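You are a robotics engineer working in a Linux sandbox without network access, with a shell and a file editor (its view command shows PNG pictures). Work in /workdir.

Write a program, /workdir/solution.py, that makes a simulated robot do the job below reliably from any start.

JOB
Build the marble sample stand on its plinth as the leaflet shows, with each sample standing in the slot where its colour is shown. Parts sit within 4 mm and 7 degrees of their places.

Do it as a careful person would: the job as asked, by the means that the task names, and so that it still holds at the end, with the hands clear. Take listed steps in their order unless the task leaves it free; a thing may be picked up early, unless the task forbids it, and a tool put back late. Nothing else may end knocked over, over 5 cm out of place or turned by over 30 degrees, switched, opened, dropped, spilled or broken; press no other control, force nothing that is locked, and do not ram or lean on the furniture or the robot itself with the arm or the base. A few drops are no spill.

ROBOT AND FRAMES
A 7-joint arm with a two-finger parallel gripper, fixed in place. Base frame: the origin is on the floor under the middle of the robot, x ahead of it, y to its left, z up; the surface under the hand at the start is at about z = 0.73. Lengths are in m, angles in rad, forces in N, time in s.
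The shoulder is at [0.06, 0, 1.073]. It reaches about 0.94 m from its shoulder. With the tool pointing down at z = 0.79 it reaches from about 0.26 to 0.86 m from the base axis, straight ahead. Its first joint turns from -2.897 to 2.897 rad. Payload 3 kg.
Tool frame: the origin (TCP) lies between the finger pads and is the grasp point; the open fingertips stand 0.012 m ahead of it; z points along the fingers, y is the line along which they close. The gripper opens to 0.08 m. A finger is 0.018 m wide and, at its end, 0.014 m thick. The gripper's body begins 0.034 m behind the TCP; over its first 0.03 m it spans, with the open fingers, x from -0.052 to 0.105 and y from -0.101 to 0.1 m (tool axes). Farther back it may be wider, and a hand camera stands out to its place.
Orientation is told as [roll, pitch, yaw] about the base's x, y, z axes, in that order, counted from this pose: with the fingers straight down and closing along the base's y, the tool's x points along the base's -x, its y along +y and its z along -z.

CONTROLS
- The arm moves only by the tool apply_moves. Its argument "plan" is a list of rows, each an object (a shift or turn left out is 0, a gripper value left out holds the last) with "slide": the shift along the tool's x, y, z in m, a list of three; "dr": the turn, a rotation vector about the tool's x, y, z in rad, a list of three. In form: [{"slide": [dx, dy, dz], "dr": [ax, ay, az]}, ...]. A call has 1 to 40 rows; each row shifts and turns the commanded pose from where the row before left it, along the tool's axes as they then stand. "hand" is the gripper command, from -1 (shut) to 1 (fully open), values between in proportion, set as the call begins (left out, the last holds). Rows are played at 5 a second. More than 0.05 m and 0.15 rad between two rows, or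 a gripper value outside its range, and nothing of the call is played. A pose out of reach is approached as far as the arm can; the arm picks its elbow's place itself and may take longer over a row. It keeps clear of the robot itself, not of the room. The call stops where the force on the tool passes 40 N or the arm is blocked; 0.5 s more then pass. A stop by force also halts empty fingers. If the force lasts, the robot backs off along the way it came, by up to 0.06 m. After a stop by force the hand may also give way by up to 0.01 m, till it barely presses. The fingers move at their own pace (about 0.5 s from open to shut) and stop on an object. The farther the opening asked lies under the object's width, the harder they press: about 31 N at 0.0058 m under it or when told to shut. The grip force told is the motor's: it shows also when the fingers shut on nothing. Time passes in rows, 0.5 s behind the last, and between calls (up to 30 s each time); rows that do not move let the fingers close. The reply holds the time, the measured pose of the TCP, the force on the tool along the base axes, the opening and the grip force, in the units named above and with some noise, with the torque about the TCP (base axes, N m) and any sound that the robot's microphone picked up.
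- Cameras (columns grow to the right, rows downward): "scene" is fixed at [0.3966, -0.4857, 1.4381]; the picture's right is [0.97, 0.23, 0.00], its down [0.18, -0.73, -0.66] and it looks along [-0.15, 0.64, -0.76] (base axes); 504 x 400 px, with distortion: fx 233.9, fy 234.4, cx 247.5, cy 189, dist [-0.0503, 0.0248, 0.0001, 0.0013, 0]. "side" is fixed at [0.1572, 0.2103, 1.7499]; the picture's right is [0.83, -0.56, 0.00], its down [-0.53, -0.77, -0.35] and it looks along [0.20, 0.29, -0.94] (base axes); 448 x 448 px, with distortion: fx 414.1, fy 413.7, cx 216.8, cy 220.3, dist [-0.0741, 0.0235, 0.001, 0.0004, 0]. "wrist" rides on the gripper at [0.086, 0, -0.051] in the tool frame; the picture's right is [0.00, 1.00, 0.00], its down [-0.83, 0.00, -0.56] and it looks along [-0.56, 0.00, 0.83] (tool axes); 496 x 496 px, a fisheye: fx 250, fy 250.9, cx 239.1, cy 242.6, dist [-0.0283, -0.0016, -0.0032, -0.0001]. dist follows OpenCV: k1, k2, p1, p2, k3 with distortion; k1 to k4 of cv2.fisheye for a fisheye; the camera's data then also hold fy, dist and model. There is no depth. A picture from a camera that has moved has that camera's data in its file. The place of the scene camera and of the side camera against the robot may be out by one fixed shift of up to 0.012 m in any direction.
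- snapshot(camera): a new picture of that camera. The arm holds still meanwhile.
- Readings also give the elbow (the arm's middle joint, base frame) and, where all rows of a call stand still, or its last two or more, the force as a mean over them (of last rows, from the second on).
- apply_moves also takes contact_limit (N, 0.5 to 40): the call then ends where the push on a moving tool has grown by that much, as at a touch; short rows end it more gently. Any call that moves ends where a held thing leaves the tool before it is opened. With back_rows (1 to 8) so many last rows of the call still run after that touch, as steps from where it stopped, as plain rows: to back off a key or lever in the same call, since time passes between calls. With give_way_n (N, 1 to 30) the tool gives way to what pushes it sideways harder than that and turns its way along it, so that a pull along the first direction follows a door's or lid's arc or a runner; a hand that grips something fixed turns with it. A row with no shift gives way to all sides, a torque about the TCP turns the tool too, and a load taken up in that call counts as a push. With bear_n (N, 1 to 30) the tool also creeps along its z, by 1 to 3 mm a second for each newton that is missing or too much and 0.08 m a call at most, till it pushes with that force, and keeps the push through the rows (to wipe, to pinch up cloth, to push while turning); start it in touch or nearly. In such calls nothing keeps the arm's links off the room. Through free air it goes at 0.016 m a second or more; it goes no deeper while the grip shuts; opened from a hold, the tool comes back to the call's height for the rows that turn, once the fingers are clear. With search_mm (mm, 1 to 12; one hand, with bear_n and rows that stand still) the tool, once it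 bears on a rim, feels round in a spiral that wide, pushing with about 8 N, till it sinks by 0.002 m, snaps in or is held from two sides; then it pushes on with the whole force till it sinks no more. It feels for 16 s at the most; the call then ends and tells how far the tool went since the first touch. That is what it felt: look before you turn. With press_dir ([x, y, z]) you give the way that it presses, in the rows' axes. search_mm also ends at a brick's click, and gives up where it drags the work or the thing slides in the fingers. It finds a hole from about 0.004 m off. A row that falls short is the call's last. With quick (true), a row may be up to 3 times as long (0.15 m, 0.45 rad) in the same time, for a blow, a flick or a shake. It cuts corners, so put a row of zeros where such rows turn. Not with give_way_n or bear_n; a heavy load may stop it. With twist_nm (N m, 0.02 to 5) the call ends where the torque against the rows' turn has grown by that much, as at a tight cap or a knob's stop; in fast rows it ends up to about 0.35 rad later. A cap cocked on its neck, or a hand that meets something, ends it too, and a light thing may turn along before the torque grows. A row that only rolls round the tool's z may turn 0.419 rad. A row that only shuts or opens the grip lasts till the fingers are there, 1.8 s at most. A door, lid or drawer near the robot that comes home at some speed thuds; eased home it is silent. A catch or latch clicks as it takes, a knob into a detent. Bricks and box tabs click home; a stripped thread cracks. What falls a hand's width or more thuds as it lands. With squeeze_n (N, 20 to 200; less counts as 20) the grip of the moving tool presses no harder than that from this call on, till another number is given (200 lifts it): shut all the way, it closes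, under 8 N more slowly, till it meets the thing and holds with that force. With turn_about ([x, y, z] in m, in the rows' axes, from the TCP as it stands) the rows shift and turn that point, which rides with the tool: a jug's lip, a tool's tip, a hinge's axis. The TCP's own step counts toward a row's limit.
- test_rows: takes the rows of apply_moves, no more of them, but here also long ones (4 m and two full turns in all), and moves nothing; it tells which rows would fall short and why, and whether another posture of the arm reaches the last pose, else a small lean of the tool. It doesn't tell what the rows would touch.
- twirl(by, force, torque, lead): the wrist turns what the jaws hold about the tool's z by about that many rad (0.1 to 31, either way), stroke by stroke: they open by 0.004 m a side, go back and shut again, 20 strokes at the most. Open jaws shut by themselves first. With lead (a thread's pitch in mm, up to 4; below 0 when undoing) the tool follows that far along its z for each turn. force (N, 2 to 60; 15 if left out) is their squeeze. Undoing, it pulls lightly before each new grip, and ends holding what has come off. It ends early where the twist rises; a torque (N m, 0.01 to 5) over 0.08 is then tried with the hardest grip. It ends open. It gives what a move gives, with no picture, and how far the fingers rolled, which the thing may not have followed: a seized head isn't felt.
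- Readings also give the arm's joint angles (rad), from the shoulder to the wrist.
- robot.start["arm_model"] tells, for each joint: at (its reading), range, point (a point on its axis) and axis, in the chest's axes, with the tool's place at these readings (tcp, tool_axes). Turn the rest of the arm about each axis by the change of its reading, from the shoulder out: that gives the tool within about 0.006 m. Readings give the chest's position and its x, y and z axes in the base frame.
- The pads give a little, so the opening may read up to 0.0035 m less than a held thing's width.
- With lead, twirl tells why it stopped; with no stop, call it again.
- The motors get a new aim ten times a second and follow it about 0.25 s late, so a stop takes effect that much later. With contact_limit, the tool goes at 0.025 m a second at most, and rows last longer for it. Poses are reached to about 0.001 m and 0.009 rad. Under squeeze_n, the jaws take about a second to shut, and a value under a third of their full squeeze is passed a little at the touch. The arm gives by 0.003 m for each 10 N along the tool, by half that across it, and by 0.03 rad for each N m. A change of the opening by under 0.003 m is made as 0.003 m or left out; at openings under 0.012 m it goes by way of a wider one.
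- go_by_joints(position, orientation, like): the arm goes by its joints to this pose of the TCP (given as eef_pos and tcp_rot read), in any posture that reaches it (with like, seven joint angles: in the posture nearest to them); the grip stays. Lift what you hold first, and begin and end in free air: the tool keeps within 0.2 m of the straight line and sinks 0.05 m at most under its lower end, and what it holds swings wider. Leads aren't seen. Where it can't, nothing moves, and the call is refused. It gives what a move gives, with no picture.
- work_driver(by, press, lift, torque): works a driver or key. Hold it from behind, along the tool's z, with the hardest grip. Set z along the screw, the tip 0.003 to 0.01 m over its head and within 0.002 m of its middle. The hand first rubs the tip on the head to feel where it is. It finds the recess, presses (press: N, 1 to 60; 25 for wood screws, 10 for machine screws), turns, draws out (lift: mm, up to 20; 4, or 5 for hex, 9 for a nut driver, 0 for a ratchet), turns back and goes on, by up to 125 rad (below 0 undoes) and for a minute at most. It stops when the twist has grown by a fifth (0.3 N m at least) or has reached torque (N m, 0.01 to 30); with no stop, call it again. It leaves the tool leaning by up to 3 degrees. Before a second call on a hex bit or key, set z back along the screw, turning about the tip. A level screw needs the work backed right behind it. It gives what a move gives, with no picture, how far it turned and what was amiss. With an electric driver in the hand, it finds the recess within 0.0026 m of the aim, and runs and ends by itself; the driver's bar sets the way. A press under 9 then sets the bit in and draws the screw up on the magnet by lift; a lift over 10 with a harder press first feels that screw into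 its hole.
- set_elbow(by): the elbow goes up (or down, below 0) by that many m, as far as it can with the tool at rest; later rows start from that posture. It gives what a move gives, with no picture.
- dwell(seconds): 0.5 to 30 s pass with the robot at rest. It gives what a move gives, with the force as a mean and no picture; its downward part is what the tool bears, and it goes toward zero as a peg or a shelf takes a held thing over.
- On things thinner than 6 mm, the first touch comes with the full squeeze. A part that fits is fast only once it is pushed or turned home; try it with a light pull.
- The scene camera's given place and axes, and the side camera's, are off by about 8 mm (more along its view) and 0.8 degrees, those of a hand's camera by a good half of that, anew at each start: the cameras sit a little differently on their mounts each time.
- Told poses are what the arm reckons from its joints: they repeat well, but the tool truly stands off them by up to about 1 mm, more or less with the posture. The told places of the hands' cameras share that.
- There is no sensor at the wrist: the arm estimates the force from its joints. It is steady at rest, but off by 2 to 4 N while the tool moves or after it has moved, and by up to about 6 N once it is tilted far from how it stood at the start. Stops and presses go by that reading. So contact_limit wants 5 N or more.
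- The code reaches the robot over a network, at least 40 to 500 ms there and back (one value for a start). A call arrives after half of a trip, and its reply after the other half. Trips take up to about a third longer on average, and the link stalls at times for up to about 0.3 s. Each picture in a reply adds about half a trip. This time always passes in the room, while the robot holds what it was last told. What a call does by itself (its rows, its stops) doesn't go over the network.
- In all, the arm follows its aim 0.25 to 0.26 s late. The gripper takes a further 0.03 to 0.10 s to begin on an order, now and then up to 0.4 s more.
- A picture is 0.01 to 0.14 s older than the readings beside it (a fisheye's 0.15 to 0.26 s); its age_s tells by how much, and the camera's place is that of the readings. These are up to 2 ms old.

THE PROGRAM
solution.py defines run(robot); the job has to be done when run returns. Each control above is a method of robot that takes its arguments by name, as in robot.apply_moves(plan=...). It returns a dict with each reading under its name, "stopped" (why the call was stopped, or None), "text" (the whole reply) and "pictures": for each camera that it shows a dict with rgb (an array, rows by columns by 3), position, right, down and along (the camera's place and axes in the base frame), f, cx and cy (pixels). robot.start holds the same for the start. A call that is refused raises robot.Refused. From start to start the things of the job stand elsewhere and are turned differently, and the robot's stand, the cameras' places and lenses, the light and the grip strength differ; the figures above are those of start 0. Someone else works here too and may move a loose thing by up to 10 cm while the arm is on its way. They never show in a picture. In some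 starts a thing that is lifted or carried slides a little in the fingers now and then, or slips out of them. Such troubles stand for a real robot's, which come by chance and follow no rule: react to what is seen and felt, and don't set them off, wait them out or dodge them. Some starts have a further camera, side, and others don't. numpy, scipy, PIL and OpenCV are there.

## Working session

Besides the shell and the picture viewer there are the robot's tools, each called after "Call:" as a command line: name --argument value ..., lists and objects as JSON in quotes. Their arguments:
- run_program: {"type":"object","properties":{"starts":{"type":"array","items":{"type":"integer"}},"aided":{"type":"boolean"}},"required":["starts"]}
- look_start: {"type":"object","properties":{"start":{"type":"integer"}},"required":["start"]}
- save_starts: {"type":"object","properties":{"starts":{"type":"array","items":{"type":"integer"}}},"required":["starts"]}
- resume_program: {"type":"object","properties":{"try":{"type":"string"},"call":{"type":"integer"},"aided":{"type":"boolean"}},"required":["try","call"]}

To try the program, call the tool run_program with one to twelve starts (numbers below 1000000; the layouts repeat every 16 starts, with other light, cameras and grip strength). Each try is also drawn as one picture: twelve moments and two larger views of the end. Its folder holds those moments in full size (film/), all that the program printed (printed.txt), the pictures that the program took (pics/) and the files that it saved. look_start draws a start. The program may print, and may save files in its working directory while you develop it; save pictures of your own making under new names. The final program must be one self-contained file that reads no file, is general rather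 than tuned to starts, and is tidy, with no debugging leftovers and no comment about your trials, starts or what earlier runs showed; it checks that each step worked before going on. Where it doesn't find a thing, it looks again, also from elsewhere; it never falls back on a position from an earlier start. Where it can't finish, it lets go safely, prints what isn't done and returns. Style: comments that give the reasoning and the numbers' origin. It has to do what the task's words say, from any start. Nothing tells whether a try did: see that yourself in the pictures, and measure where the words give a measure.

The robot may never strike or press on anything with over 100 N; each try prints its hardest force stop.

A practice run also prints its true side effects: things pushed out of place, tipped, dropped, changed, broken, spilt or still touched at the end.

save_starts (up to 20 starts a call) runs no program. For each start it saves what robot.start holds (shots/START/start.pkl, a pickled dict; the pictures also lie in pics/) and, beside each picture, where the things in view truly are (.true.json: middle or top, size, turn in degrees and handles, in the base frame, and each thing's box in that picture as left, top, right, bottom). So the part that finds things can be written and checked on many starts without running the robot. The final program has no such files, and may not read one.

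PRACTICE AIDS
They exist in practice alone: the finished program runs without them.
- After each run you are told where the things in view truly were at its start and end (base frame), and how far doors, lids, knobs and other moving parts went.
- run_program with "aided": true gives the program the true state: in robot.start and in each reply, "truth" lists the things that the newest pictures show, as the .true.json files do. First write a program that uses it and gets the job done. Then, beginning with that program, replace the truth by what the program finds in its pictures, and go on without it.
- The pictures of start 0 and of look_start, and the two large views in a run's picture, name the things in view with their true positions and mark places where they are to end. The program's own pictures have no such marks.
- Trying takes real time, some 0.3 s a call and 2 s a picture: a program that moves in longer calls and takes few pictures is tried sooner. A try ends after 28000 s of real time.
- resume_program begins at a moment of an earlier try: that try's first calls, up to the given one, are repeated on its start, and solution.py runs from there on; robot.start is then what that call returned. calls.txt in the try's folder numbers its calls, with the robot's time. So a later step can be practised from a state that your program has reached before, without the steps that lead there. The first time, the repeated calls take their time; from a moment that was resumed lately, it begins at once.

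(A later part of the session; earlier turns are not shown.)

```bash
cd /workdir; cat src/b_view.py src/c_fit.py
```

```text
class View:
    """One picture of the wrist camera, with the hand's pose and opening when it was taken."""

    def __init__(self, picture, opening, mount_error, mount=MOUNT):
        told = np.eye(4)
        u, _, vt = np.linalg.svd(np.c_[picture["right"], picture["down"], picture["along"]])
        told[:3, :3], told[:3, 3] = u @ vt, picture["position"]
        self.told, self.opening = told, opening
        self.hand = told @ inv(mount)
        self.camera = told @ mount_error
        self.focal = np.array([picture["f"], picture.get("fy", picture["f"])])
        self.centre = np.array([picture["cx"], picture["cy"]])
        self.dist = np.asarray(picture["dist"], float)
        self.rgb = np.asarray(picture["rgb"], np.float32)
        # The lens blurs light, not pixel values, so edges lie true only with the gamma undone.
        self.light = (self.rgb / 255) ** 2.2

    def pixels(self, points, camera=None):
        """OpenCV's fisheye model."""
        local = apply(inv(self.camera if camera is None else camera), points)
        radius = np.hypot(local[..., 0], local[..., 1]) + 1e-12
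        angle = np.minimum(np.arctan2(radius, local[..., 2]), 1.5)
        a2, k = angle * angle, self.dist
        bent = angle * (1 + a2 * (k[0] + a2 * (k[1] + a2 * (k[2] + a2 * k[3]))))
        return local[..., :2] * (bent / radius)[..., None] * self.focal + self.centre

    def inside(self, pixels, border=6):
        """Whether pixels lie in the picture and in the lens's circle (1.02 focal lengths)."""
        size = np.array(self.rgb.shape[1::-1]) - 1
        return ((np.linalg.norm(pixels - self.centre, axis=-1) < 1.02 * self.focal[0] - border)
                & (pixels > border).all(-1) & (pixels < size - border).all(-1))

    def open_to(self, points, things=(), margin=1.2 * MM):
        """Whether points can be seen past the hand and past things, given as (shape, pose)."""
        seen = self.inside(self.pixels(points))
        hand = np.r_[HAND_BODY[:3], fingers(self.opening)]
        for boxes, pose in [(hand, self.hand)] + [(s.solids, p) for s, p in things]:
            if seen.any():
                back = inv(pose)
                eye = apply(back, self.camera[:3, 3])
                seen[seen] = ~hidden(boxes, eye, apply(back, points[seen]), margin)
        return seen


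def sample_image(image, pixels, smooth=cv2.INTER_LINEAR):
    flat = pixels.reshape(-1, 2).astype(np.float32)
    count = len(flat)
    # remap wants a map of under 32767 rows and columns.
    flat = np.pad(flat, ((0, 1024 - count % 1024), (0, 0))).reshape(-1, 1024, 2)
    out = cv2.remap(image, flat, None, smooth, borderMode=cv2.BORDER_REPLICATE)
    return out.reshape((-1,) + image.shape[2:])[:count].reshape(pixels.shape[:-1] + image.shape[2:])


TINT = 0.3      # how far shade and reflected light change a thing's tint


def log_light(light):
    """Contrast is a ratio, so that it doesn't depend on the lamps; 0.006 stands for the grain."""
    return np.log(light.clip(0) + 0.006)


def tint_of(logs):
    return logs - logs.mean(-1, keepdims=True)


class Edges:
    """The edge pieces of posed shapes that a view should show, and the edges found beside each."""

    PEAKS = 6       # candidates kept for each piece

    def __init__(self, view, parts, others, reach, tint=None):
        eye, columns = view.camera[:3, 3], []
        for k, (shape, pose) in enumerate(parts):
            local_eye = apply(inv(pose), eye)
            toward = np.einsum("nfk,nk->nf", shape.faces, local_eye - shape.middle)
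            facing = toward > 0
            keep = facing.any(1) & ~hidden(shape.solids, local_eye, shape.middle, -0.2 * MM)
            keep[keep] = view.open_to(apply(pose, shape.middle[keep]),
                                      list(parts[:k]) + list(parts[k + 1:]) + list(others))
            # Across the rim of a slot in a top face, the slot's side is the darker one.
            out = shape.faces.sum(1)
            dark = (out - Z) * (shape.rim & (out[:, 2] > 0))[:, None]
            # Edges are rounded: an outline is where the ray grazes that, a crease is its middle.
            shares = np.where(facing.all(1, keepdims=True), 1, np.abs(toward[:, ::-1]))
            shares /= np.linalg.norm(shares, axis=1, keepdims=True)
            middle = shape.middle + shape.rounding * ((shares[..., None] * shape.faces).sum(1) - out)
            columns.append([apply(pose, middle[keep]), np.abs(shape.run[keep]).argmax(1)]
                           + [v[keep] @ pose[:3, :3].T for v in (shape.run, dark, out)])
        middle, way, run, dark, out = map(np.concatenate, zip(*columns))
        along = view.pixels(middle + run / 2) - view.pixels(middle - run / 2)
        length = np.linalg.norm(along, axis=1)
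        keep = length > 0.5
        self.view, self.points, self.way = view, middle[keep], way[keep]
        self.weight = np.minimum(length[keep] / 6, 1)
        self.pixels, along = view.pixels(self.points), along[keep]
        self.normal = np.c_[-along[:, 1], along[:, 0]] / length[keep, None]
        sides = [np.sign(((view.pixels(self.points + v[keep] * MM) - self.pixels)
                          * self.normal).sum(1)) for v in (dark, out)]
        self.find_peaks(along, *sides, reach, tint)

    def find_peaks(self, along, dark_side, out_side, reach, tint):
        offsets = np.arange(-np.ceil(reach) - 6, np.ceil(reach) + 6.01, 0.5)
        spots = (self.pixels[:, None, None] + offsets[:, None, None] * self.normal[:, None, None]
                 + spread(-0.5, 0.5, 0.25)[:, None] * along[:, None, None])
        light = sample_image(self.view.light, spots, cv2.INTER_CUBIC).mean(2)
        logs = log_light(light)

        def at(profile, px):
            return profile[:, 12 + int(2 * px):][:, :len(offsets) - 24]

        before, here, after = (np.linalg.norm(at(light, px + 1) - at(light, px - 1), axis=2)
                               for px in (-0.5, 0, 0.5))
        place = offsets[12:-12] + 0.25 * (before - after) / np.minimum(before - 2 * here + after, -1e-9)
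        jump = at(logs, 1.5) - at(logs, -1.5)
        contrast = jump.mean(2) ** 2 + 4 * (tint_of(jump) ** 2).sum(2)
        quality = (here > before) * (here >= after) * contrast / (contrast + 0.3 ** 2)
        quality *= jump.mean(2) * dark_side[:, None] <= 0
        quality *= self.view.inside(at(spots, 0)[:, :, 0], 3)
        if tint is not None:
            # An edge of the thing itself has its tint on the inner side, if need be past a gleam.
            inner = [np.where(out_side[:, None, None] > 0, at(logs, -px), at(logs, px))
                     for px in (3, 6)]
            quality /= 1 + (np.linalg.norm(tint_of(np.array(inner)) - tint, axis=3).min(0) / TINT) ** 4
        best = np.argsort(-quality, axis=1)[:, :self.PEAKS]
        self.quality = np.take_along_axis(quality, best, 1)
        self.place = np.where(self.quality > 0, np.take_along_axis(place, best, 1), 0)

    def offsets(self, move):
        """How far across itself each piece goes in the picture if the shapes move (px)."""
        return ((self.view.pixels(apply(move, self.points)) - self.pixels) * self.normal).sum(1)

    def slopes(self, frame):
        """The same for each of the six small shifts and turns of frame."""
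        back = inv(frame)
        return np.stack([self.offsets(frame @ step(six) @ back) for six in 1e-5 * np.eye(6)], 1) / 1e-5


def agreement(place, quality, offsets, width):
    """For each piece, how well its best candidate matches the offset, and where that one lies."""
    miss = place - offsets[:, None]
    match = quality / (1 + (miss / width) ** 2) ** 2
    best = match.argmax(1)[:, None]
    return np.take_along_axis(match, best, 1)[:, 0], np.take_along_axis(miss, best, 1)[:, 0]


def merit_of(found, sought):
    """The share of edges found. A rail that has moved along itself still shows all its long edges,
    so half of the merit goes by the weakest of a shape's three directions."""
    shares = [found[way] / sought[way] for way in range(3) if sought[way] >= 3.5]
    return (found.sum(0) / max(sought.sum(), 10) + np.min(shares or [0], 0)) / 2


class Fit:
    """Moves posed shapes, as one body, until their edges lie on those in the views.

    sigma says how far the body may be off, as shifts along and turns about the axes of frame.
    span gives the same as ranges (three of them at most) that are first tried out on a grid
    round start. The result is `move`, to be put before the poses, and `merit`, from 0 to 1.
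    """

    NOISE = 0.6     # px for each piece: twice the scatter, as neighbouring pieces err alike

    def __init__(self, views, parts, frame, sigma, others=(), span=None, start=(0,) * 6, tint=None):
        self.views, self.parts, self.others, self.frame = views, parts, others, frame
        self.sigma, self.tint = np.maximum(sigma, 1e-7), tint
        self.six = np.array(start, float)
        if span is not None:
            self.search(np.asarray(span, float))
        for widths in ((2.5, 1.8, 1.3), (1.0, 0.8, 0.8)):
            self.refine(widths)
        self.pose = self.move @ frame

    @property
    def move(self):
        return step(as_six(self.frame @ step(self.six) @ inv(self.frame)))

    def measure(self, reach):
        parts = [(shape, self.move @ pose) for shape, pose in self.parts]
        self.edges = [Edges(view, parts, self.others, reach, self.tint) for view in self.views]
        self.way = np.concatenate([edges.way for edges in self.edges])
        slopes = [edges.slopes(self.move @ self.frame) for edges in self.edges]
        return [np.concatenate(rows) for rows in (
            slopes, [e.place for e in self.edges], [e.quality for e in self.edges],
            [e.weight for e in self.edges])]

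    def search(self, span):
        travel = np.abs(self.measure(1)[0]) * span
        ways = [travel[self.way == way] for way in range(3) if (self.way == way).sum() >= 4]
        if not ways:
            return
        # The grid is as fine as 1.2 px for most pieces of each direction, but has 25 steps a side
        # at most.
        travel = np.max([np.percentile(way, 75, axis=0) for way in ways], 0)
        reach = min(max(np.percentile(way.sum(1), 75) for way in ways) + 2, 45)
        counts = np.minimum(np.ceil(travel / 1.2), 12).astype(int)
        grid = lattice(*[np.linspace(-s, s, 2 * n + 1) if n else [0] for s, n in zip(span, counts)])
        width = max(1.2, (travel / np.maximum(counts, 1)).max())
        slopes, place, quality, weight = self.measure(reach)
        bins = np.arange(-np.ceil(reach), np.ceil(reach) + 0.01, 0.5)
        table = (quality[:, None] / (1 + ((place[:, None] - bins[:, None]) / width) ** 2) ** 2).max(2)
        table[:, [0, -1]] = 0
        found = np.zeros((3, len(grid)))
        for row, slope, share, way in zip(table, slopes, weight, self.way):
            bin_of = np.rint((grid @ slope - bins[0]) * 2).astype(int).clip(0, len(bins) - 1)
            found[way] += share * row[bin_of]
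        score = merit_of(found, np.bincount(self.way, weight, 3))
        # Among equally good matches the one nearest to the guess wins.
        score *= 1 - 0.04 * ((grid / np.maximum(span, 1e-9)) ** 2).sum(1)
        self.six = as_six(step(self.six) @ step(grid[score.argmax()]))

    def refine(self, widths):
        slopes, place, quality, weight = self.measure(2 * widths[0] + 1)
        change, prior = np.zeros(6), np.diag(self.sigma ** -2.0)
        for width in np.repeat(widths, 2):
            match, miss = agreement(place, quality, slopes @ change, width)
            pull = slopes.T * (match * weight / self.NOISE ** 2)
            self.cover = np.linalg.inv(pull @ slopes + prior)
            change += self.cover @ (pull @ miss - prior @ (self.six + change))
        self.six = as_six(step(self.six) @ step(change))
        match = agreement(place, quality, slopes @ change, 1.5)[0]
        sought, found = np.bincount(self.way, weight, 3), np.bincount(self.way, match * weight, 3)
        self.count, self.support = sought.sum(), found.sum() / max(sought.sum(), 10)
        self.merit = merit_of(found, sought)


def loose(across, up, tilt, yaw):
    """A sigma or span in mm and degrees, for a frame whose z points up."""
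    return np.array([across * MM, across * MM, up * MM, tilt * DEG, tilt * DEG, yaw * DEG])


def best_fit(fits):
    return max(fits, key=lambda fit: fit.merit)
```

```bash
cd /workdir; cat src/d_find.py src/e_arm.py
```

```text
def tones(rgb):
    """Colour as red and blue against green, and lightness, all as logarithms."""
    logs = np.log(np.asarray(rgb, np.float32) + 8)
    return np.stack([logs[..., 0] - logs[..., 1], logs[..., 2] - logs[..., 1], logs.mean(-1)], -1)


def tones_at(view, points):
    """The tones of points against the table's in the same picture, which cancels the light."""
    return tones(sample_image(view.rgb, view.pixels(points))) - view.table


def table_tone(view, middle):
    """The commonest tone of the table within 0.3 m of a point on it."""
    offsets = lattice(spread(-0.3, 0.3, 0.012), spread(-0.3, 0.3, 0.012), [0.0])
    points = middle + offsets[np.linalg.norm(offsets, axis=1) < 0.3]
    points = points[view.open_to(points)]
    if len(points) < 50:
        return np.median(tones(view.rgb)[100:-100, 100:-100].reshape(-1, 3), 0)
    seen = tones(sample_image(view.rgb, view.pixels(points)))
    scaled = seen / (0.03, 0.03, 0.2)
    near = ((scaled[::4, None] - scaled) ** 2).sum(2) < 1
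    return np.median(seen[near[near.sum(1).argmax()]], 0)


def like(tone, scatter):
    """A test of how well tones match one material, from 0 to 1."""
    return lambda seen: 1 / (1 + ((((seen - tone) / scatter) ** 2).sum(-1) / 4) ** 2)


# The kit's materials. Shade changes lightness much and colour little, hence the scatters.
GREEN_STONE = like((-0.26, 0.13, -0.2), (0.04, 0.04, 0.3))
PALE_WOOD = like((0.10, -0.24, 0.05), (0.04, 0.06, 0.25))
DARK_WOOD = like((0.19, -0.16, -0.9), (0.07, 0.07, 0.3))
GREEN_PAINT = like((-0.32, 0.03, -0.6), (0.07, 0.06, 0.3))
PAPER = like((-0.07, 0.03, 0.5), (0.06, 0.07, 0.22))
BARE = like((0.0, -0.04, -0.25), (0.04, 0.07, 0.3))     # the table and the holders


def candidates(views, middle, radius, probes, yaws, count):
    """The best poses on a level for a pattern of colours, as (score, pose), best first.

    Each probe is (points in the thing's frame, test, weight). The pattern is tried every 5 mm
    within radius of middle, whose height it keeps, and at each of the yaws.
    """
    cell = 5 * MM
    half = int(max(np.linalg.norm(p[:, :2], axis=1).max() for p, _, _ in probes) / cell) + 2
    n = int(radius / cell) + half
    axis = np.arange(-n, n + 1) * cell
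    floor = middle + lattice(axis, axis, [0.0])
    layers = []
    for points, test, weight in probes:
        for height in np.unique(points[:, 2]):
            spots = floor + height * Z
            total, sight = np.zeros(len(spots)), np.full(len(spots), 1e-6)
            for view in views:
                share = view.open_to(spots) / ((spots - view.camera[:3, 3]) ** 2).sum(1) ** 2
                total += share * test(tones_at(view, spots))
                sight += share
            layers.append(((total / sight).reshape(len(axis), -1).astype(np.float32),
                           points[points[:, 2] == height], weight / len(points)))
    best, best_yaw = np.full((len(axis),) * 2, -np.inf), np.zeros((len(axis),) * 2)
    for yaw in yaws:
        score = 0
        for image, points, weight in layers:
            kernel = np.zeros((2 * half + 1,) * 2, np.float32)
            at = np.rint(apply(turn(Z * yaw), points)[:, :2] / cell).astype(int) + half
            np.add.at(kernel, tuple(at.T), weight)
            score = score + cv2.filter2D(image, -1, kernel, borderType=cv2.BORDER_CONSTANT)
        best_yaw[score > best] = yaw
        best = np.maximum(best, score)
    best, best_yaw = best.ravel(), best_yaw.ravel()
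    best[np.linalg.norm(floor - middle, axis=1) > radius] = -np.inf
    found = []
    while len(found) < count and best.max() > 0.05:
        k = best.argmax()
        found.append((best[k], shift(*floor[k]) @ turn(Z * best_yaw[k])))
        best[np.linalg.norm(floor - floor[k], axis=1) < 0.03] = -np.inf
    return found


def patch(half_x, half_y, z):
    return lattice(spread(-half_x, half_x, 5), spread(-half_y, half_y, 5), [z]) * MM


def repeated(points, poses):
    return np.vstack([apply(pose, points) for pose in poses]).round(4)


def placed(body, pose):
    """A body, a list of (shape, pose in the body's frame), put at a pose."""
    return [(shape, pose @ inner) for shape, inner in body]


def pattern(body, test):
    """Probes for a body of one material: points inside it show that, and points round it don't."""
    points = np.vstack([apply(pose, shape.skin) for shape, pose in body])
    low, high = points.min(0), points.max(0)
    grid = lattice(*[spread(low[k] - 0.025, high[k] + 0.025, 5 * MM) for k in (0, 1)],
                   np.linspace(low[2], high[2], 5)[[1, 3]])
    away = np.min([distance(shape.solids, apply(inv(pose), grid)) for shape, pose in body], 0)
    return [(grid[away < 0], test, 1), (grid[(away > 12 * MM) & (away < 22 * MM)], test, -0.8)]


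def covered(seen):
    return 1 - BARE(seen)


# A full rack: nine spots that are not bare wood, with bare lanes between and round them.
LANES = [shift(x * MM, -30 * MM, -12 * MM) for x in (-121, -41, 41, 121)]
RACK_PATTERN = [(repeated(patch(20, 3, 47), SAMPLES_HELD), covered, 1),
                (repeated(patch(115, 2, 35), [HEADER_HELD]), covered, 0.3),
                (repeated(patch(5, 70, 35), LANES), covered, -1.3)]
# The leaflet's blank margins and the blank band under its upper pictures, with no paper in front.
SHEET = turn(-X * LEAFLET_LEAN)
LEAFLET_PATTERN = [
    (repeated(lattice(spread(-205, 205, 8), [0], [8, 152]) * MM, [SHEET]), PAPER, 0.6),
    (repeated(lattice([-203, 203], [0], [40, 80, 120]) * MM, [SHEET]), PAPER, 0.4),
    (repeated(lattice([-222, 222], [0], [8, 40]) * MM, [SHEET]), PAPER, -0.3),
    (patch(200, 5, 0) - 14 * MM * Y, PAPER, -0.7)]
FULL_RACK = [(RACK, HERE), (HEADER, HEADER_HELD)] + [(SAMPLE, pose) for pose in SAMPLES_HELD]
FULL_HOLDER = [(CHEEK_HOLDER, HERE)] + [(CHEEK, pose) for pose in CHEEKS_HELD]


def find(views, body, probes, middle, radius, yaws, others=(), count=5):
    """Looks for a body on a level, by colour and then by edges. Gives the fits, best first."""
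    fits = []
    for score, pose in candidates(views, middle, radius, probes, yaws, count):
        # Far views blur and near ones differ by the mount's error, so the two nearest are used.
        near = [v for v in views if v.open_to(apply(pose, patch(60, 60, 0))).mean() > 0.6]
        near = sorted(near, key=lambda v: np.linalg.norm(v.camera[:3, 3] - pose[:3, 3]))[:2]
        if near:
            # Colour tells least about a long thing's place along itself.
            fit = best_fit(Fit(near, placed(body, pose), pose, loose(30, 2, 0.01, 10), others,
                               loose(12, 0, 0, 7), (x * MM, 0, 0, 0, 0, 0)) for x in (0, -20, 20))
            fit.score = score
            fits.append(fit)
    return sorted(fits, key=lambda fit: -fit.merit - 0.3 * fit.score)


def calibrate(views, plinth):
    """Finds how the camera really sits on the hand: then all views agree where the plinth is."""
    seen, sigma = [], loose(10, 10, 1.5, 3)
    for view in views:
        fit = Fit([view], [(PLINTH, plinth)], plinth, sigma, span=loose(12, 0, 0, 2))
        fit = Fit([view], [(PLINTH, fit.pose)], fit.pose, sigma)
        if fit.support > 0.6 and fit.count > 60:
            seen.append((view.told, inv(view.camera) @ fit.pose))
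    if len(seen) < 4:
        raise Trouble("the plinth shows in too few pictures")

    def poses(x):
        return step(x[:6]), level(plinth) @ step(np.r_[x[6:9], 0, 0, x[9]])

    def misfit(x):
        # Told poses are good to about 0.5 mm and 0.2 degrees, and the mount to 5 mm and 0.5.
        error, where = poses(x)
        rows = [as_six(inv(where) @ told @ error @ local) / loose(0.5, 0.5, 0.25, 0.12)
                for told, local in seen]
        return np.r_[np.ravel(rows), x[:6] / loose(5, 5, 0.5, 0.5)]

    best = least_squares(misfit, np.zeros(10), x_scale=1e-3, loss="soft_l1")
    note("calib", len(seen), six(poses(best.x)[0]), poses(best.x)[1][:3, 3] * 1000, np.sqrt(np.mean(best.fun ** 2)))
    return poses(best.x)


# Where the leaflet's picture of the finished stand shows the samples' faces (mm across and up the
# sheet): front, middle and back row, each from left to right.
SHOWN = [(-32, 43), (-7, 40), (18, 37), (-27, 67), (-2, 64), (23, 62), (-22, 90), (3, 88), (29, 85)]
SWATCH = lattice(spread(-6, 6, 2), [0], spread(-5, 5, 2)) * MM
SAMPLE_TOP = patch(21, 3, 50)


def colour_at(views, points, others=()):
    """The median tone of some points, from the nearest view that shows them."""
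    for view in sorted(views, key=lambda v: np.linalg.norm(v.camera[:3, 3] - points[0])):
        seen = view.open_to(points, others)
        if seen.mean() > 0.7:
            return np.median(tones_at(view, points[seen]), 0)
    raise Trouble("a colour can't be seen")


def match_colours(shown, found):
    """Which of the found colours each shown one is, and by how much any swap would be worse."""
    # Print and stone are lit differently, so each set is counted from its own mean.
    shown, found = [(c - np.mean(c, 0)) * (1, 1, 0.6) for c in (shown, found)]
    cost = ((shown[:, None] - found) ** 2).sum(2)
    order = linear_sum_assignment(cost)[1]
    cost = cost[:, order]
    swap = cost + cost.T - cost.diagonal() - cost.diagonal()[:, None]
    return order, swap[np.triu_indices(len(order), 1)].min()


SHOULDER = np.array([0.06, 0.0, 1.073])
STILL = {"slide": [0.0, 0.0, 0.0]}


def tool_at(x=0.0, y=0.0, z=0.0, yaw=0.0, tilt=0.0, lean=0.0):
    """A tool pose in a part's frame (mm, degrees). With no yaw the camera is at the part's front.

    Tilt is about the line along which the fingers close, and lowers the camera; lean is across it.
    """
    return (shift(x * MM, y * MM, z * MM) @ turn(Z * (90 + yaw) * DEG) @ turn(X * lean * DEG)
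            @ turn(-Y * tilt * DEG) @ DOWN)


def looking_at(x, y, z, away, yaw=0.0, slant=20.0):
    """The tool pose that shows a point of a part's frame from `away` mm, `slant` off the vertical.

    With the tool upright, the part of the picture that the hand leaves free is centred at 20 degrees.
    """
    pose = tool_at(yaw=yaw, tilt=slant - 20)
    ray = apply(turn(Z * yaw * DEG) @ turn(X * slant * DEG), -Z)
    return shift(*(np.array([x, y, z]) - away * ray) * MM - apply(pose, MOUNT[:3, 3])) @ pose


def wrist(pose):
    """How far the wrist is from the shoulder for a pose of the tool, and the last two joints' angles.

    By the arm's model the wrist lies 0.21 m behind the TCP and 0.088 m off the tool's axis. The
    elbow is up, 0.327 m from the shoulder and 0.393 m from the wrist, 0.21 rad off the forearm.
    """
    shoulder = apply(inv(pose), SHOULDER)
    angle = np.arctan2(shoulder[1], shoulder[0])
    out = apply(pose, np.array([0.088 * np.cos(angle), 0.088 * np.sin(angle), -0.21])) - SHOULDER
    stretch, level_out = np.linalg.norm(out), np.linalg.norm(out[:2])
    forearm = (np.arctan2(-out[2], level_out) + 0.21
               + np.arccos(np.clip((stretch ** 2 + 0.393 ** 2 - 0.327 ** 2) / 0.786 / stretch, -1, 1)))
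    bend = np.arctan2(-pose[2, 2], pose[:2, 2] @ out[:2] / level_out) - forearm
    return stretch, bend, wrap(np.pi / 4 - angle) - np.pi / 4


def reachable(pose, reach=0.70):
    """The stretched arm gives 0.719 m. The wrist bends to -0.57 and turns from -3.65 to 2.08 rad."""
    stretch, bend, angle = wrist(pose)
    return (0.2 < stretch < reach and bend > -0.5 and -3.5 < angle < 1.95
            and np.linalg.norm(pose[:2, 3] - SHOULDER[:2]) > 0.24)


def between(a, b, spacing=0.045, swing=0.13):
    """Poses from a to b in a straight line, turning the way round that the last joint allows."""
    def split(pose):
        x, y, z, w = Rotation.from_matrix((pose @ DOWN)[:3, :3]).as_quat()
        bearing = np.arctan2(*(pose[1::-1, 3] - SHOULDER[1::-1])) + np.pi / 4
        yaw = bearing + wrap(2 * np.arctan2(z, w) - bearing)
        return np.r_[pose[:3, 3], as_six(turn(-Z * yaw) @ pose @ DOWN)[3:], yaw]

    first, change = split(a), split(b) - split(a)
    count = int(np.ceil(max(np.linalg.norm(change[:3]) / spacing,
                            (np.linalg.norm(change[3:6]) + abs(change[6])) / swing, 1e-6)))
    sevens = first + change * np.linspace(0, 1, count + 1)[1:, None]
    return [shift(*s[:3]) @ turn(Z * s[6]) @ turn(s[3:6]) @ DOWN for s in sevens]


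class Arm:
    """Moves the tool to poses in the base frame and takes pictures with the wrist camera."""

    def __init__(self, robot):
        self.robot = robot
        self.mount, self.mount_error = MOUNT, np.eye(4)
        # The told places of tool and camera disagree by up to 1 mm, though they are one body.
        # All is measured with the camera, so the tool's pose is counted from the camera's.
        self.to_camera = np.eye(4)
        self.take(robot.start)
        self.aim, self.landings = self.reading, 0

    def take(self, reply):
        turned = np.eye(4)
        turned[:3, :3] = Rotation.from_euler("xyz", reply["tcp_rot"]).as_matrix()
        self.reading = shift(*reply["eef_pos"]) @ turned @ DOWN
        self.width, self.force = reply["grip_width"], np.array(reply["ft_force"])
        self.stopped = reply["stopped"]

    @property
    def pose(self):
        return self.reading @ self.to_camera

    @property
    def target(self):
        return self.aim @ self.to_camera

    def look(self, picture=None):
        picture = picture or self.robot.snapshot(camera="wrist")["pictures"]["wrist"]
        view = View(picture, self.width, self.mount_error, self.mount)
        self.to_camera = inv(self.reading) @ view.hand
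        return view

    def play(self, poses, rest=0, **options):
        """Runs through poses, one a row, and then rests for some rows. False if it was stopped."""
        rows, begin = [], self.aim
        for pose in poses:
            pose = pose @ inv(self.to_camera)
            six = as_six(inv(self.aim) @ pose)
            rows.append({"slide": six[:3].tolist(), "dr": six[3:].tolist()})
            self.aim = pose
        rows += [STILL] * rest
        for first in range(0, len(rows), 40):
            self.take(self.robot.apply_moves(plan=rows[first:first + 40], **options))
            if self.stopped:
                break
        # Rows add to the commanded pose, which is never told. After a long way or a stop, the
        # reading is the best guess of it; over short ways the readings' scatter is averaged out.
        far = np.linalg.norm(as_six(inv(begin) @ self.aim) * [1, 1, 1, 0.2, 0.2, 0.2]) > 0.03
        self.landings = 0 if far or self.stopped else min(self.landings + 1, 2)
        self.miss = as_six(inv(self.aim) @ self.reading)
        self.aim = step(as_six(self.aim @ step(self.miss / (self.landings + 1))))
        return not self.stopped

    def line(self, targets, **pace):
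        poses = [self.target]
        for target in targets:
            # The arm follows 0.25 s late, so a pause at each corner keeps it from being cut.
            poses += [poses[-1]] * (len(poses) > 1) + between(poses[-1], target, **pace)
        return poses[1:]

    def go(self, *targets, rest=2, spacing=0.045, **options):
        """Goes through free air."""
        if not self.play(self.line(targets, spacing=spacing), rest, **options):
            raise Trouble(f"the arm was stopped on its way ({self.stopped})")
        if np.linalg.norm(self.miss[:3]) > 6 * MM or np.linalg.norm(self.miss[3:]) > 3 * DEG:
            raise Trouble("the arm fell short of its aim")

    def settle(self, target):
        """Goes to a pose close by. Joints at rest stick, so all are set moving by a small detour."""
        detour = shift(2 * MM, 2 * MM, 5 * MM) @ target @ turn(np.full(3, 0.015))
        if not self.play(self.line([detour, target]), 4):
            raise Trouble(f"the arm was stopped on its way ({self.stopped})")

    def feel(self, *legs, limit=7.0):
        """Creeps through (pose, metres a row) legs until something is touched. True if it was."""
        poses = [self.target]
        for target, spacing in legs:
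            poses += between(poses[-1], target, spacing, 10 * spacing)
        return not self.play(poses[1:], contact_limit=limit)

    def open(self, width):
        self.play([], 1, hand=float(np.clip(width / 0.04 - 1, -1, 1)))
```

```bash
cd /workdir; cat src/f_plan.py src/g_bench.py
```

```text
class Part:
    """A thing on the table.

    looks: the test for its colour.  base: the holder or plinth that it stands in, if any.
    seats: for a part of the stand, the things that carry it there, each with its place on them.
    """

    def __init__(self, name, shape, pose, looks=None, base=None):
        self.name, self.shape, self.pose, self.looks, self.base = name, shape, pose, looks, base
        self.seats, self.lost, self.failed_grips = [], False, []
        self.home = (base, inv(base.pose) @ pose) if base else None
        # What comes in a holder is kept the way round that it stands there, unless it falls.
        self.twins = [HERE] if base else TWINS.get(shape)

    def goal(self):
        """Its place in the stand: in one seat, or across two."""
        places = [host.pose @ seat for host, seat in self.seats]
        if len(places) == 1:
            return places[0]
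        left, right = (place[:3, 3] for place in places)
        across = right - left
        return (shift(*(left + right) / 2) @ turn(Z * np.arctan2(across[1], across[0]))
                @ turn(-Y * np.arcsin(across[2] / np.linalg.norm(across))))

    def misses(self, pose):
        """How far the corners of its foot are from their places, along the stand's axes."""
        return apply(inv(self.goal()) @ pose, CORNERS[self.shape]) - CORNERS[self.shape]

    def seated(self, pose):
        """Whether it sits in its place, with some of the 4 mm allowed to spare."""
        return np.linalg.norm(self.misses(pose), axis=1).max() < 3.2 * MM


def posed(parts):
    return [(part.shape, part.pose) for part in parts]


# How far each part sinks from the first touch of its seat to the floor.
SINK = {CHEEK: CHEEK_DEPTH * MM, SAMPLE: SAMPLE_DEPTH * MM, RAIL: (12 + RAIL_NOTCH) * MM,
        HEADER: (174 - FORK[1] + HEADER_NOTCH) * MM}
# The poses, counted from its place, through which a part goes in. The first is 3 mm over the rim.
# A cheek is seen end on, which tells least where it is along its slot. So its heel goes in first,
# 2.5 mm short of the slot's end, is pushed back to that end, and then its toe is lowered.
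HEEL_DOWN = shift(y=56 * MM) @ turn(-X * 3 * DEG) @ shift(y=-56 * MM)
WAYS_IN = {shape: [shift(z=sink + 3 * MM)] for shape, sink in SINK.items()}
WAYS_IN[CHEEK] = [shift(0, y * MM, (CHEEK_DEPTH + z) * MM) @ lean for y, z, lean in (
    (-2.5, 3, HEEL_DOWN), (-2.5, -3, HEEL_DOWN), (1.5, -3, HEEL_DOWN), (1.2, -4, HERE))]
# The corners that must pass the rims of the seat.
CORNERS = {CHEEK: lattice([-6, 6], [-56, 56], [0]) * MM,
           SAMPLE: lattice([-25, 25], [-6, 6], [0]) * MM,
           RAIL: lattice([-CHEEK_X, CHEEK_X], [0], [-24]) * MM,
           HEADER: lattice([-CHEEK_X, CHEEK_X], [0], [0]) * MM}


def resting(shape, axis=X, degrees=0):
    """The pose of a shape that is turned about an axis and then laid over the origin."""
    pose = turn(axis * degrees * DEG) @ shift(*-shape.bounds.mean(1))
    return raised(pose, -apply(pose, shape.skin)[:, 2].min())


# The ways in which a part can rest on the table. One grip turns each into an earlier one.
RESTS = {SAMPLE: [resting(SAMPLE), resting(SAMPLE, X, 90)],
         CHEEK: [resting(CHEEK), resting(CHEEK, Y, 90), resting(CHEEK, Y, -90)],
         RAIL: [resting(RAIL), resting(RAIL, Y, 90), resting(RAIL, X, 90), resting(RAIL, X, 180)],
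         HEADER: [resting(HEADER), resting(HEADER, X, 90), resting(HEADER, X, -90)]}
# The turns that leave a part looking the same.
TWINS = {CHEEK: [HERE], HEADER: [HERE], RAIL: [HERE, turn(Z * np.pi)],
         SAMPLE: [shift(z=25 * MM) @ turn(Z * np.pi * flip) @ turn(Y * np.pi / 2 * quarter)
                  @ shift(z=-25 * MM) for flip in range(2) for quarter in range(4)]}


class Grip:
    """One way to hold a part; figures in mm and degrees.

    tool: the tool's pose in the part's frame.  width: the part's thickness between the pads.
    cost: lower is better.  spare: the room beside each pad as the fingers come down.
    rock: how the part is tipped in its holder's play as it is taken.
    short: how far over the floor of its seat it is let go.
    """

    def __init__(self, tool, width, cost, spare=6.0, rock=0.0, short=0.0):
        self.tool, self.width, self.cost = tool, width * MM, cost
        self.short, self.opening = short * MM, (width + 2 * spare) * MM
        self.rock = shift(z=6 * MM) @ turn(X * rock * DEG) @ shift(z=-6 * MM)
        self.taking = self.rock @ tool
        self.release = self.width + 6 * MM


def tip_depth(tilt):
    """How far the lowest corner of a fingertip, 18 mm wide and 12 mm ahead, lies under the TCP."""
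    return 12 * np.cos(tilt * DEG) + 9 * abs(np.sin(tilt * DEG))


def cheek_grips():
    # By its faces at the upper step, near its centre of mass, tilted to pass in front of the post.
    return [Grip(tool_at(0, y, z, tilt=tilt), 12, (abs(tilt - 30) + abs(y - 2) + z - 70) / 10)
            for tilt in (25, 30, 35, 40, 45) for y in (2, -4) for z in (70, 76)]


def rail_grips():
    # Across its width, with the fingertips 4 mm off the table.
    return [Grip(tool_at(x, 0, tip_depth(tilt) - 20, yaw, tilt), 28,
                 abs(x) / 20 + abs(tilt) / 8 + (6 - spare) / 2, spare)
            for x in (0, -15, 15, -31, 31, -50, 50, -70, 70) for yaw in (-90, 90)
            for tilt in (0, 12, -12, 24, -24) for spare in (6, 3)]


def header_grips():
    # By its faces. Held nearer to the camera's end, that end shows in the picture. It can be
    # tipped by up to 7 degrees in the rack, which keeps the hand off what stands behind it.
    return [Grip(tool_at(side * x, 0, z, side * 90, tilt), 6,
                 abs(x - 45) / 25 + abs(tilt) / 15 + rock / 3 + (z - 36) / 6, rock=rock)
            for side in (1, -1) for x in (45, 65, 80, 25, 0, -25, -45, -65, -80) for z in (36, 42)
            for tilt in (0, 10, 15, 20, 30, -15, -30) for rock in (0, 3, 6)]


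def sample_grips():
    # By its narrow sides. A finger doesn't fit between two samples in the stand, so the last of a
    # row is held by its top 7 mm and let go in the slot, with the fingers just over its neighbours.
    grips = []
    for tilt in (0, 10, 20, 25, 30, 35, 40):
        ahead = np.clip(12 * np.sin(tilt * DEG) - 9 * np.cos(tilt * DEG), -3, 3) if tilt else 0
        for depth, short in ((20, 0), (15, 0), (7, 8.3)):
            tool = tool_at(0, -ahead * bool(short), 50 + tip_depth(tilt) - depth, 0, tilt)
            cost = short + tilt / 10 if short else abs(tilt - 10) / 15 + (20 - depth) / 5
            grips.append(Grip(tool, 50, cost, 5, short=short))
    return grips


def turning_grips(rest, width, spots, yaw):
    """Grips on a lying part with the hand slanted, so that a quarter turn stands the part up."""
    return [Grip(inv(rest) @ tool_at(x, y, tip_depth(tilt) + max(z, 1.5), yaw + flip, tilt), width,
                 abs(abs(tilt) - 45) / 10 + k / 10, 5)
            for k, (x, y, z) in enumerate(spots) for flip in (0, 180)
            for tilt in (45, -45, 35, -35, 55, -55)]


# Grips that put a part into the stand, and grips that only move it to a better place on the table.
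GRIPS = {CHEEK: cheek_grips(), RAIL: rail_grips(), HEADER: header_grips(), SAMPLE: sample_grips()}
RAIL_ENDS = [(x, 0, 4) for x in (-95, 95)]
RELAYS = {
    SAMPLE: GRIPS[SAMPLE] + turning_grips(RESTS[SAMPLE][1], 50, [(0, -10, 0), (0, -4, 0)], 0)
    + [Grip(tool_at(x, 0, 40, yaw, tilt), 12, abs(x) / 10 + abs(tilt) / 15)
       for x in (0, -10, 10) for yaw in (-90, 90) for tilt in (0, 15, -15, 30, -30)],
    # A lying cheek is taken across its upper step, from y = -8.5 to 56, at 73 mm from its foot.
    CHEEK: GRIPS[CHEEK] + turning_grips(RESTS[CHEEK][1], 64.5, [(73 - 87, 23.75, 0)], 0)
    + turning_grips(RESTS[CHEEK][2], 64.5, [(87 - 73, 23.75, 0)], 0),
    RAIL: GRIPS[RAIL] + turning_grips(RESTS[RAIL][0], 28, RAIL_ENDS, 90)
    + turning_grips(RESTS[RAIL][2], 24, RAIL_ENDS, 90)
    + turning_grips(RESTS[RAIL][3], 28, RAIL_ENDS, 90),
    HEADER: GRIPS[HEADER]}

BODY_SKIN = skin(np.r_[HAND_BODY, HAND_CAMERA], 6 * MM)
LIFT = 0.04     # the hand comes down this far to take a part, and goes up as far on leaving it


def strain(tool):
    """A cost for poses near the limits of the arm; infinite beyond them."""
    if tool[2, 2] > -0.5 or not (reachable(tool, 0.713) and reachable(raised(tool, LIFT), 0.713)):
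        return np.inf
    stretch, bend, angle = wrist(tool)
    return ((max(stretch - 0.66, 0) / 0.02) ** 2 + max(0.27 - stretch, 0) / 0.02 + max(-bend, 0) * 4
            + max(abs(angle + np.pi / 4) - 2.2, 0) * 2)


class Space:
    """The room that the table and some things, given as (shape, pose), leave for the hand."""

    def __init__(self, things, table):
        self.things, self.table = things, table

    def gap(self, points):
        """The least distance of points from anything; 0.03 m is as good as any more."""
        least = min(0.03, points[:, 2].min() - self.table)
        for shape, pose in self.things:
            local = apply(inv(pose), points)
            local = local[((local > shape.bounds[:, 0] - 0.03)
                           & (local < shape.bounds[:, 1] + 0.03)).all(1)]
            if len(local):
                least = min(least, distance(shape.solids, local).min())
        return least

    def room(self, tool, opening, load=None):
        """How near the hand, and what it holds, comes to things. Fingers may come 3 mm nearer."""
        body = BODY_SKIN if load is None else np.r_[BODY_SKIN, load]
        return min(self.gap(apply(tool, body)),
                   self.gap(apply(tool, skin(fingers(opening), 5 * MM))) + 3 * MM)

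    def admits(self, tool, opening, shape, pose):
        """Whether the open hand can come straight down to tool, round a part."""
        space = Space(self.things + [(shape, pose)], self.table)
        return all(space.room(raised(tool, up), opening) > 4 * MM for up in (0, 0.015, LIFT))

    def route(self, start, target, opening, load=None):
        """Up, across and down to target, 15 mm clear of things and no higher than need be."""
        def free(a, b, need):
            return all(reachable(pose, 0.715) and self.room(pose, opening, load) > need
                       for pose in between(a, b, 0.02, 0.1))

        ends = [self.room(end, opening, load) for end in (start, target)]
        if ends[0] > 15 * MM and free(start, target, 15 * MM):
            return [target]
        ends = [min(end - MM, 4 * MM) for end in ends]
        top = max(start[2, 3], target[2, 3])
        # At the edge of its reach the arm can't rise without drawing in.
        for up, back in sorted(lattice(np.arange(0, 0.25, 0.03), [0, 0.04, 0.08, 0.14]), key=sum):
            via = []
            for end in (start, target):
                inward = np.r_[SHOULDER[:2] - end[:2, 3], 0]
                via.append(shift(*inward / np.linalg.norm(inward) * back)
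                           @ raised(end, top + up - end[2, 3]))
            if (free(via[0], via[0], 15 * MM) and free(via[0], via[1], 15 * MM)
                    and free(start, via[0], ends[0]) and free(via[1], target, ends[1])):
                return via + [target]
        raise Trouble("there is no free way for the hand")

    def moves(self, part, grips, places):
        """Yields (pose of the part, grip, place) for each way to bring it there, best first."""
        options = []
        for twin in part.twins:
            pose = part.pose @ twin
            for grip in grips:
                cost = grip.cost + strain(pose @ grip.taking) + 3 * part.failed_grips.count(grip)
                if cost < np.inf:
                    options += [(cost + strain(raised(place, grip.short) @ grip.tool) + k / 50,
                                 pose, grip, place) for k, place in enumerate(places)]
        known = {}
        for cost, pose, grip, place in sorted(options, key=lambda option: option[0]):
            if cost == np.inf:
                break
            key = pose.tobytes(), grip
            if key not in known:
                known[key] = self.admits(pose @ grip.taking, grip.opening, part.shape,
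                                         pose @ grip.rock)
            if known[key] and self.admits(raised(place, grip.short) @ grip.tool, grip.release,
                                          part.shape, place):
                yield pose, grip, place


# Views in the plinth's frame, as arguments of looking_at. The first three show the whole bench;
# the next five ring the plinth for the calibration; the rest are for what has not been found.
OVERVIEWS = [(0, 0, 0, 440, 0, 28), (-280, 30, 0, 440, 10, 28), (280, -40, 0, 440, -20, 28)]
RING = [(0, 0, 0, 300, -75, 15), (0, 0, 0, 280, -30, 40), (0, -60, 0, 260, 0, 8),
        (0, 0, 0, 280, 30, 40), (0, 0, 0, 300, 75, 15)]
FURTHER = [(300, 60, 0, 380, 10, 35), (250, -150, 0, 380, -50, 10), (0, 120, 0, 400, 0, 40),
           (-330, 0, 0, 380, 40, 25), (-150, -150, 0, 400, 0, 10)]
INSPECTION = [(0, 0, 70, 300, 0, 42), (0, 0, 70, 300, -40, 35), (0, 0, 70, 300, 40, 35),
              (0, 0, 70, 280, 0, 15)]


class Bench:
    """What stands on the table: finds it all, and keeps track of it."""

    def __init__(self, arm):
        self.arm, self.table = arm, 0.73
        self.plinth, self.things, self.parts = None, [], []

    def standing(self, *but):
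        return posed(thing for thing in self.things if not thing.lost and thing not in but)

    def space(self, *but):
        return Space(self.standing(*but), self.table)

    def group(self, base):
        return [base] + [thing for thing in self.things if thing.base is base]

    def look(self, picture=None):
        view = self.arm.look(picture)
        ahead = view.camera[:3, 3] + 0.2 * view.camera[:3, 2]
        view.table = table_tone(view, np.r_[ahead[:2], self.table])
        return view

    def look_from(self, spots, frame):
        """Takes pictures from over all that the kit holds: its tallest part stands 0.18 m high."""
        views = []
        for pose in (frame @ looking_at(*spot) for spot in spots):
            if reachable(pose):
                self.arm.go(pose, rest=3)
                views.append(self.look())
        return views

    def find_plinth(self, picture):
        """Finds the plinth roughly: from where the hand starts, or else from both sides of that."""
        start, body = self.arm.pose, [(PLINTH, HERE)]
        probes = pattern(body, GREEN_STONE)
        for swing in (0, 25, -25, 50, -50):
            if swing:
                self.arm.go(turn(Z * swing * DEG) @ raised(start, 0.08), rest=3)
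            view = self.look(None if swing else picture)
            middle = np.r_[self.arm.pose[:2, 3], self.table + 22 * MM]
            # Only the slots tell its front from its back.
            fits = [Fit([view], placed(body, pose), pose, loose(20, 8, 0.01, 5),
                        span=loose(20, 0, 0, 6))
                    for _, guess in candidates([view], middle, 0.6, probes, all_round(180, 6), 2)
                    for pose in (guess, guess @ turn(Z * np.pi))]
            note("plinth", [round(fit.support, 2) for fit in fits])
            best = max(fits, key=lambda fit: fit.support, default=None)
            if best and best.support > 0.75:
                return raised(level(best.pose), middle[2] - best.pose[2, 3])
        raise Trouble("the plinth was not found")

    def find_kit(self, views):
        """The rack, the cheeks' holder, the leaflet and both rails."""
        def fits(name, body, probes, height, yaws, need, count=1):
            middle = np.r_[self.plinth.pose[:2, 3], self.table + height * MM]
            poses = []
            for fit in find(views, body, probes, middle, 0.65, yaws + heading(self.plinth.pose)):
                note("kit", name, fit.score, fit.support, fit.merit, six(fit.pose))
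                taken = Space([(body[0][0], pose) for pose in poses], 0)
                if fit.merit > need and taken.gap(apply(fit.pose, body[0][0].core)) > 0:
                    poses.append(fit.pose)
            if len(poses) < count:
                raise Trouble(f"the {name} was not found")
            return poses[:count]

        # Rack, holder and leaflet are set out for whoever faces the plinth.
        facing = all_round(124, 4) - 60 * DEG
        rail = [(RAIL, HERE)]
        return (fits("rack", FULL_RACK, RACK_PATTERN, 18, facing, 0.45)
                + fits("cheeks' holder", FULL_HOLDER, pattern(FULL_HOLDER[1:], DARK_WOOD), 24,
                       facing, 0.45)
                + fits("leaflet", [(LEAFLET, SHEET)], LEAFLET_PATTERN, 3, facing, 0.55)
                + fits("rail", rail, pattern(rail, PALE_WOOD), 24, all_round(180, 4), 0.6, 2))

    def survey(self, picture):
        rough = self.find_plinth(picture)
        views = self.look_from(OVERVIEWS, rough)
        self.arm.mount_error, pose = calibrate(views + self.look_from(RING, rough), rough)
        for view in views:
            view.camera = view.told @ self.arm.mount_error
        self.table = pose[2, 3] - 22 * MM
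        self.plinth = Part("plinth", PLINTH, pose, GREEN_STONE)
        try:
            self.list_parts(views, *self.find_kit(views))
        except Trouble as trouble:
            print(f"Looking again, since {trouble}.")
            views = self.look_from(FURTHER + OVERVIEWS, pose)
            self.list_parts(views, *self.find_kit(views))

    def list_parts(self, views, rack, holder, leaflet, *rails):
        """Reads the leaflet's colours, and lists the parts in the order of the leaflet's steps."""
        rack, holder = Part("rack", RACK, rack), Part("cheeks' holder", CHEEK_HOLDER, holder)
        leaflet = Part("leaflet", LEAFLET, leaflet @ SHEET)
        shown = [colour_at(views, apply(leaflet.pose, SWATCH + (x * MM, 0, z * MM)))
                 for x, z in SHOWN]
        found = [colour_at(views, apply(rack.pose @ inner, SAMPLE_TOP)) for inner in SAMPLES_HELD]
        order, margin = match_colours(shown, found)
        note("colours", order, margin)
        # The likest two of nine well-told colours differ by 0.15 on this scale.
        if margin < 0.04:
            raise Trouble("the samples' colours could not be told apart")

        cheeks, parts = [], []
        for name, side, inner in zip(("left cheek", "right cheek"), (-1, 1), CHEEKS_HELD):
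            cheeks.append(Part(name, CHEEK, holder.pose @ inner, DARK_WOOD, holder))
            cheeks[-1].seats = [(self.plinth, shift(side * CHEEK_X * MM, CHEEK_Y * MM,
                                                    -CHEEK_DEPTH * MM))]
        # The rails go in before the header, which would stand in the hand's way.
        for name, pose, (y, floor) in zip(("front rail", "back rail"), rails, SEATS):
            parts.append(Part(name, RAIL, pose, PALE_WOOD))
            parts[-1].seats = [(cheek, shift(0, y * MM, (floor - RAIL_NOTCH + 24) * MM))
                               for cheek in cheeks]
        parts.append(Part("header", HEADER, rack.pose @ HEADER_HELD, GREEN_PAINT, rack))
        parts[-1].seats = [(cheek, shift(0, FORK[0] * MM, (FORK[1] - HEADER_NOTCH) * MM))
                           for cheek in cheeks]
        # The outer samples of a row go first, while there is room for a finger on both sides.
        rows = (("front", self.plinth, FRONT_Y), ("middle", parts[0], 0), ("back", parts[1], 0))
        for row, (name, host, y) in enumerate(rows):
            for column, side in ((0, "left"), (2, "right"), (1, "centre")):
                k = order[3 * row + column]
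                parts.append(Part(f"{side} sample of the {name} row", SAMPLE,
                                  rack.pose @ SAMPLES_HELD[k], like(found[k], (0.08, 0.08, 0.3)),
                                  rack))
                parts[-1].seats = [(host, shift((column - 1) * PITCH * MM, y * MM,
                                                -SAMPLE_DEPTH * MM))]
        self.parts = cheeks + parts
        self.things = [self.plinth, rack, holder, leaflet] + self.parts

    def follow(self, view, base, held=()):
        """Refits a base and all that stands in it as one body. False if it isn't where it was.

        This also takes out the arm's own error of about 1 mm, which changes with its posture.
        """
        group = self.group(base)
        fit = Fit([view], posed(group), base.pose, loose(2, 1.5, 0.3, 0.7),
                  self.standing(*group) + list(held), loose(2.5, 1.5, 0, 0))
        note("follow", base.name, fit.six / loose(1, 1, 1, 1), fit.support, fit.merit, round(fit.count))
        if fit.merit < 0.4:
            return False
        for thing in group:
            thing.pose = fit.move @ thing.pose
        return True

    def relocate(self, view, base, held=()):
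        """Looks for a base that has been moved, with all that stands in it."""
        group, frame = self.group(base), level(base.pose)
        body = [(thing.shape, inv(frame) @ thing.pose) for thing in group]
        probes = [probe for thing, member in zip(group, body) if thing.looks
                  for probe in pattern([member], thing.looks)]
        yaws = heading(frame) + all_round(124, 4) - 60 * DEG
        fits = find([view], body, probes, frame[:3, 3], 0.15, yaws, held) if probes else []
        note("relocate", base.name, [(round(fit.merit, 2), six(fit.move)) for fit in fits[:2]])
        if fits and fits[0].merit > 0.5:
            for thing in group:
                thing.pose = fits[0].move @ thing.pose

    def refit(self, view, part, pose, sigma, span=None, held=()):
        fit = Fit([view], [(part.shape, pose)], pose, sigma, self.standing(part) + list(held), span)
        note("refit", part.name, fit.six / loose(1, 1, 1, 1), fit.support, fit.merit, round(fit.count))
        return fit

    def colour_shows(self, view, part, pose):
        """How well the part's colour shows where it would be at pose, from 0 to 1."""
        points = apply(pose, part.shape.core)
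        points = points[view.open_to(points, self.standing(part))]
        return part.looks(tones_at(view, points)).mean() if len(points) > 4 else 0

    def confirm(self, view, part):
        """Whether a part shows in its seat, by its edges and its colour."""
        fit = self.refit(view, part, part.goal(), loose(0.8, 3, 1, 0.7), loose(0, 6, 0, 0))
        colour = self.colour_shows(view, part, fit.pose)
        note("confirm", part.name, fit.merit, colour, part.misses(fit.pose).mean(0) * 1000)
        if fit.merit > 0.35 and colour > 0.1 and part.seated(fit.pose):
            part.pose = fit.pose
            return True
        return False

    def spot(self, view, part):
        """Looks for a lost part in its seat, in its holder and lying about. True if it shows."""
        options = [(Fit([view], [(part.shape, part.goal())], part.goal(), loose(1, 20, 4, 1),
                        self.standing(), start=(0, 0, up * MM, 0, 0, 0)), self.plinth)
                   for up in range(0, 20, 3)]
        if part.home:
            holder, inner = part.home
            options.append((self.refit(view, part, holder.pose @ inner, loose(1, 1, 1, 1)), holder))
        middle = np.r_[part.pose[:2, 3], self.table]
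        for rest in RESTS[part.shape]:
            body = [(part.shape, rest)]
            for fit in find([view], body, pattern(body, part.looks), middle, 0.3,
                            all_round(360 if part.shape is CHEEK else 180, 6), self.standing(), 3):
                if self.space().gap(apply(fit.pose @ rest, part.shape.core)) > 0:
                    options.append((fit, None))
        best = 0.3
        for fit, base in options:
            pose = fit.move @ fit.parts[0][1]
            colour = self.colour_shows(view, part, pose)
            note("spot", part.name, base and base.name, fit.merit, colour, six(pose)) if fit.merit * colour > 0.3 else None
            if fit.merit > 0.5 and fit.merit * colour > best:
                best, found = fit.merit * colour, (pose, base)
        if best > 0.3:
            part.pose, part.base = found
            part.lost = False
            if part.base is None:
                part.twins = TWINS[part.shape]
        return not part.lost

    def free_places(self, part, rest):
        """Places for a part on the table in front of the plinth, 30 mm clear of all else."""
        frame = raised(level(self.plinth.pose), self.table - self.plinth.pose[2, 3])
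        space = Space(self.standing(part), 0)
        places = [frame @ shift(x * MM, y * MM) @ turn(Z * yaw * DEG) @ rest
                  for y in (-170, -220) for x in (0, -100, 100, -200, 200)
                  for yaw in (0, 45, -45, 90, -90, 180)]
        return [place for place in places if space.gap(apply(place, part.shape.skin)) >= 0.03]

    def plan(self, part):
        """The grip for a part, and a place on the table for it if it can't go straight in."""
        space = self.space(part)
        for part.pose, grip, _ in space.moves(part, GRIPS[part.shape], [part.goal()]):
            return grip, None
        for rest in RESTS[part.shape][:2]:
            places = self.free_places(part, rest)
            for part.pose, grip, place in space.moves(part, RELAYS[part.shape], places):
                return grip, place
        raise Trouble("there is no room to grip it")
```

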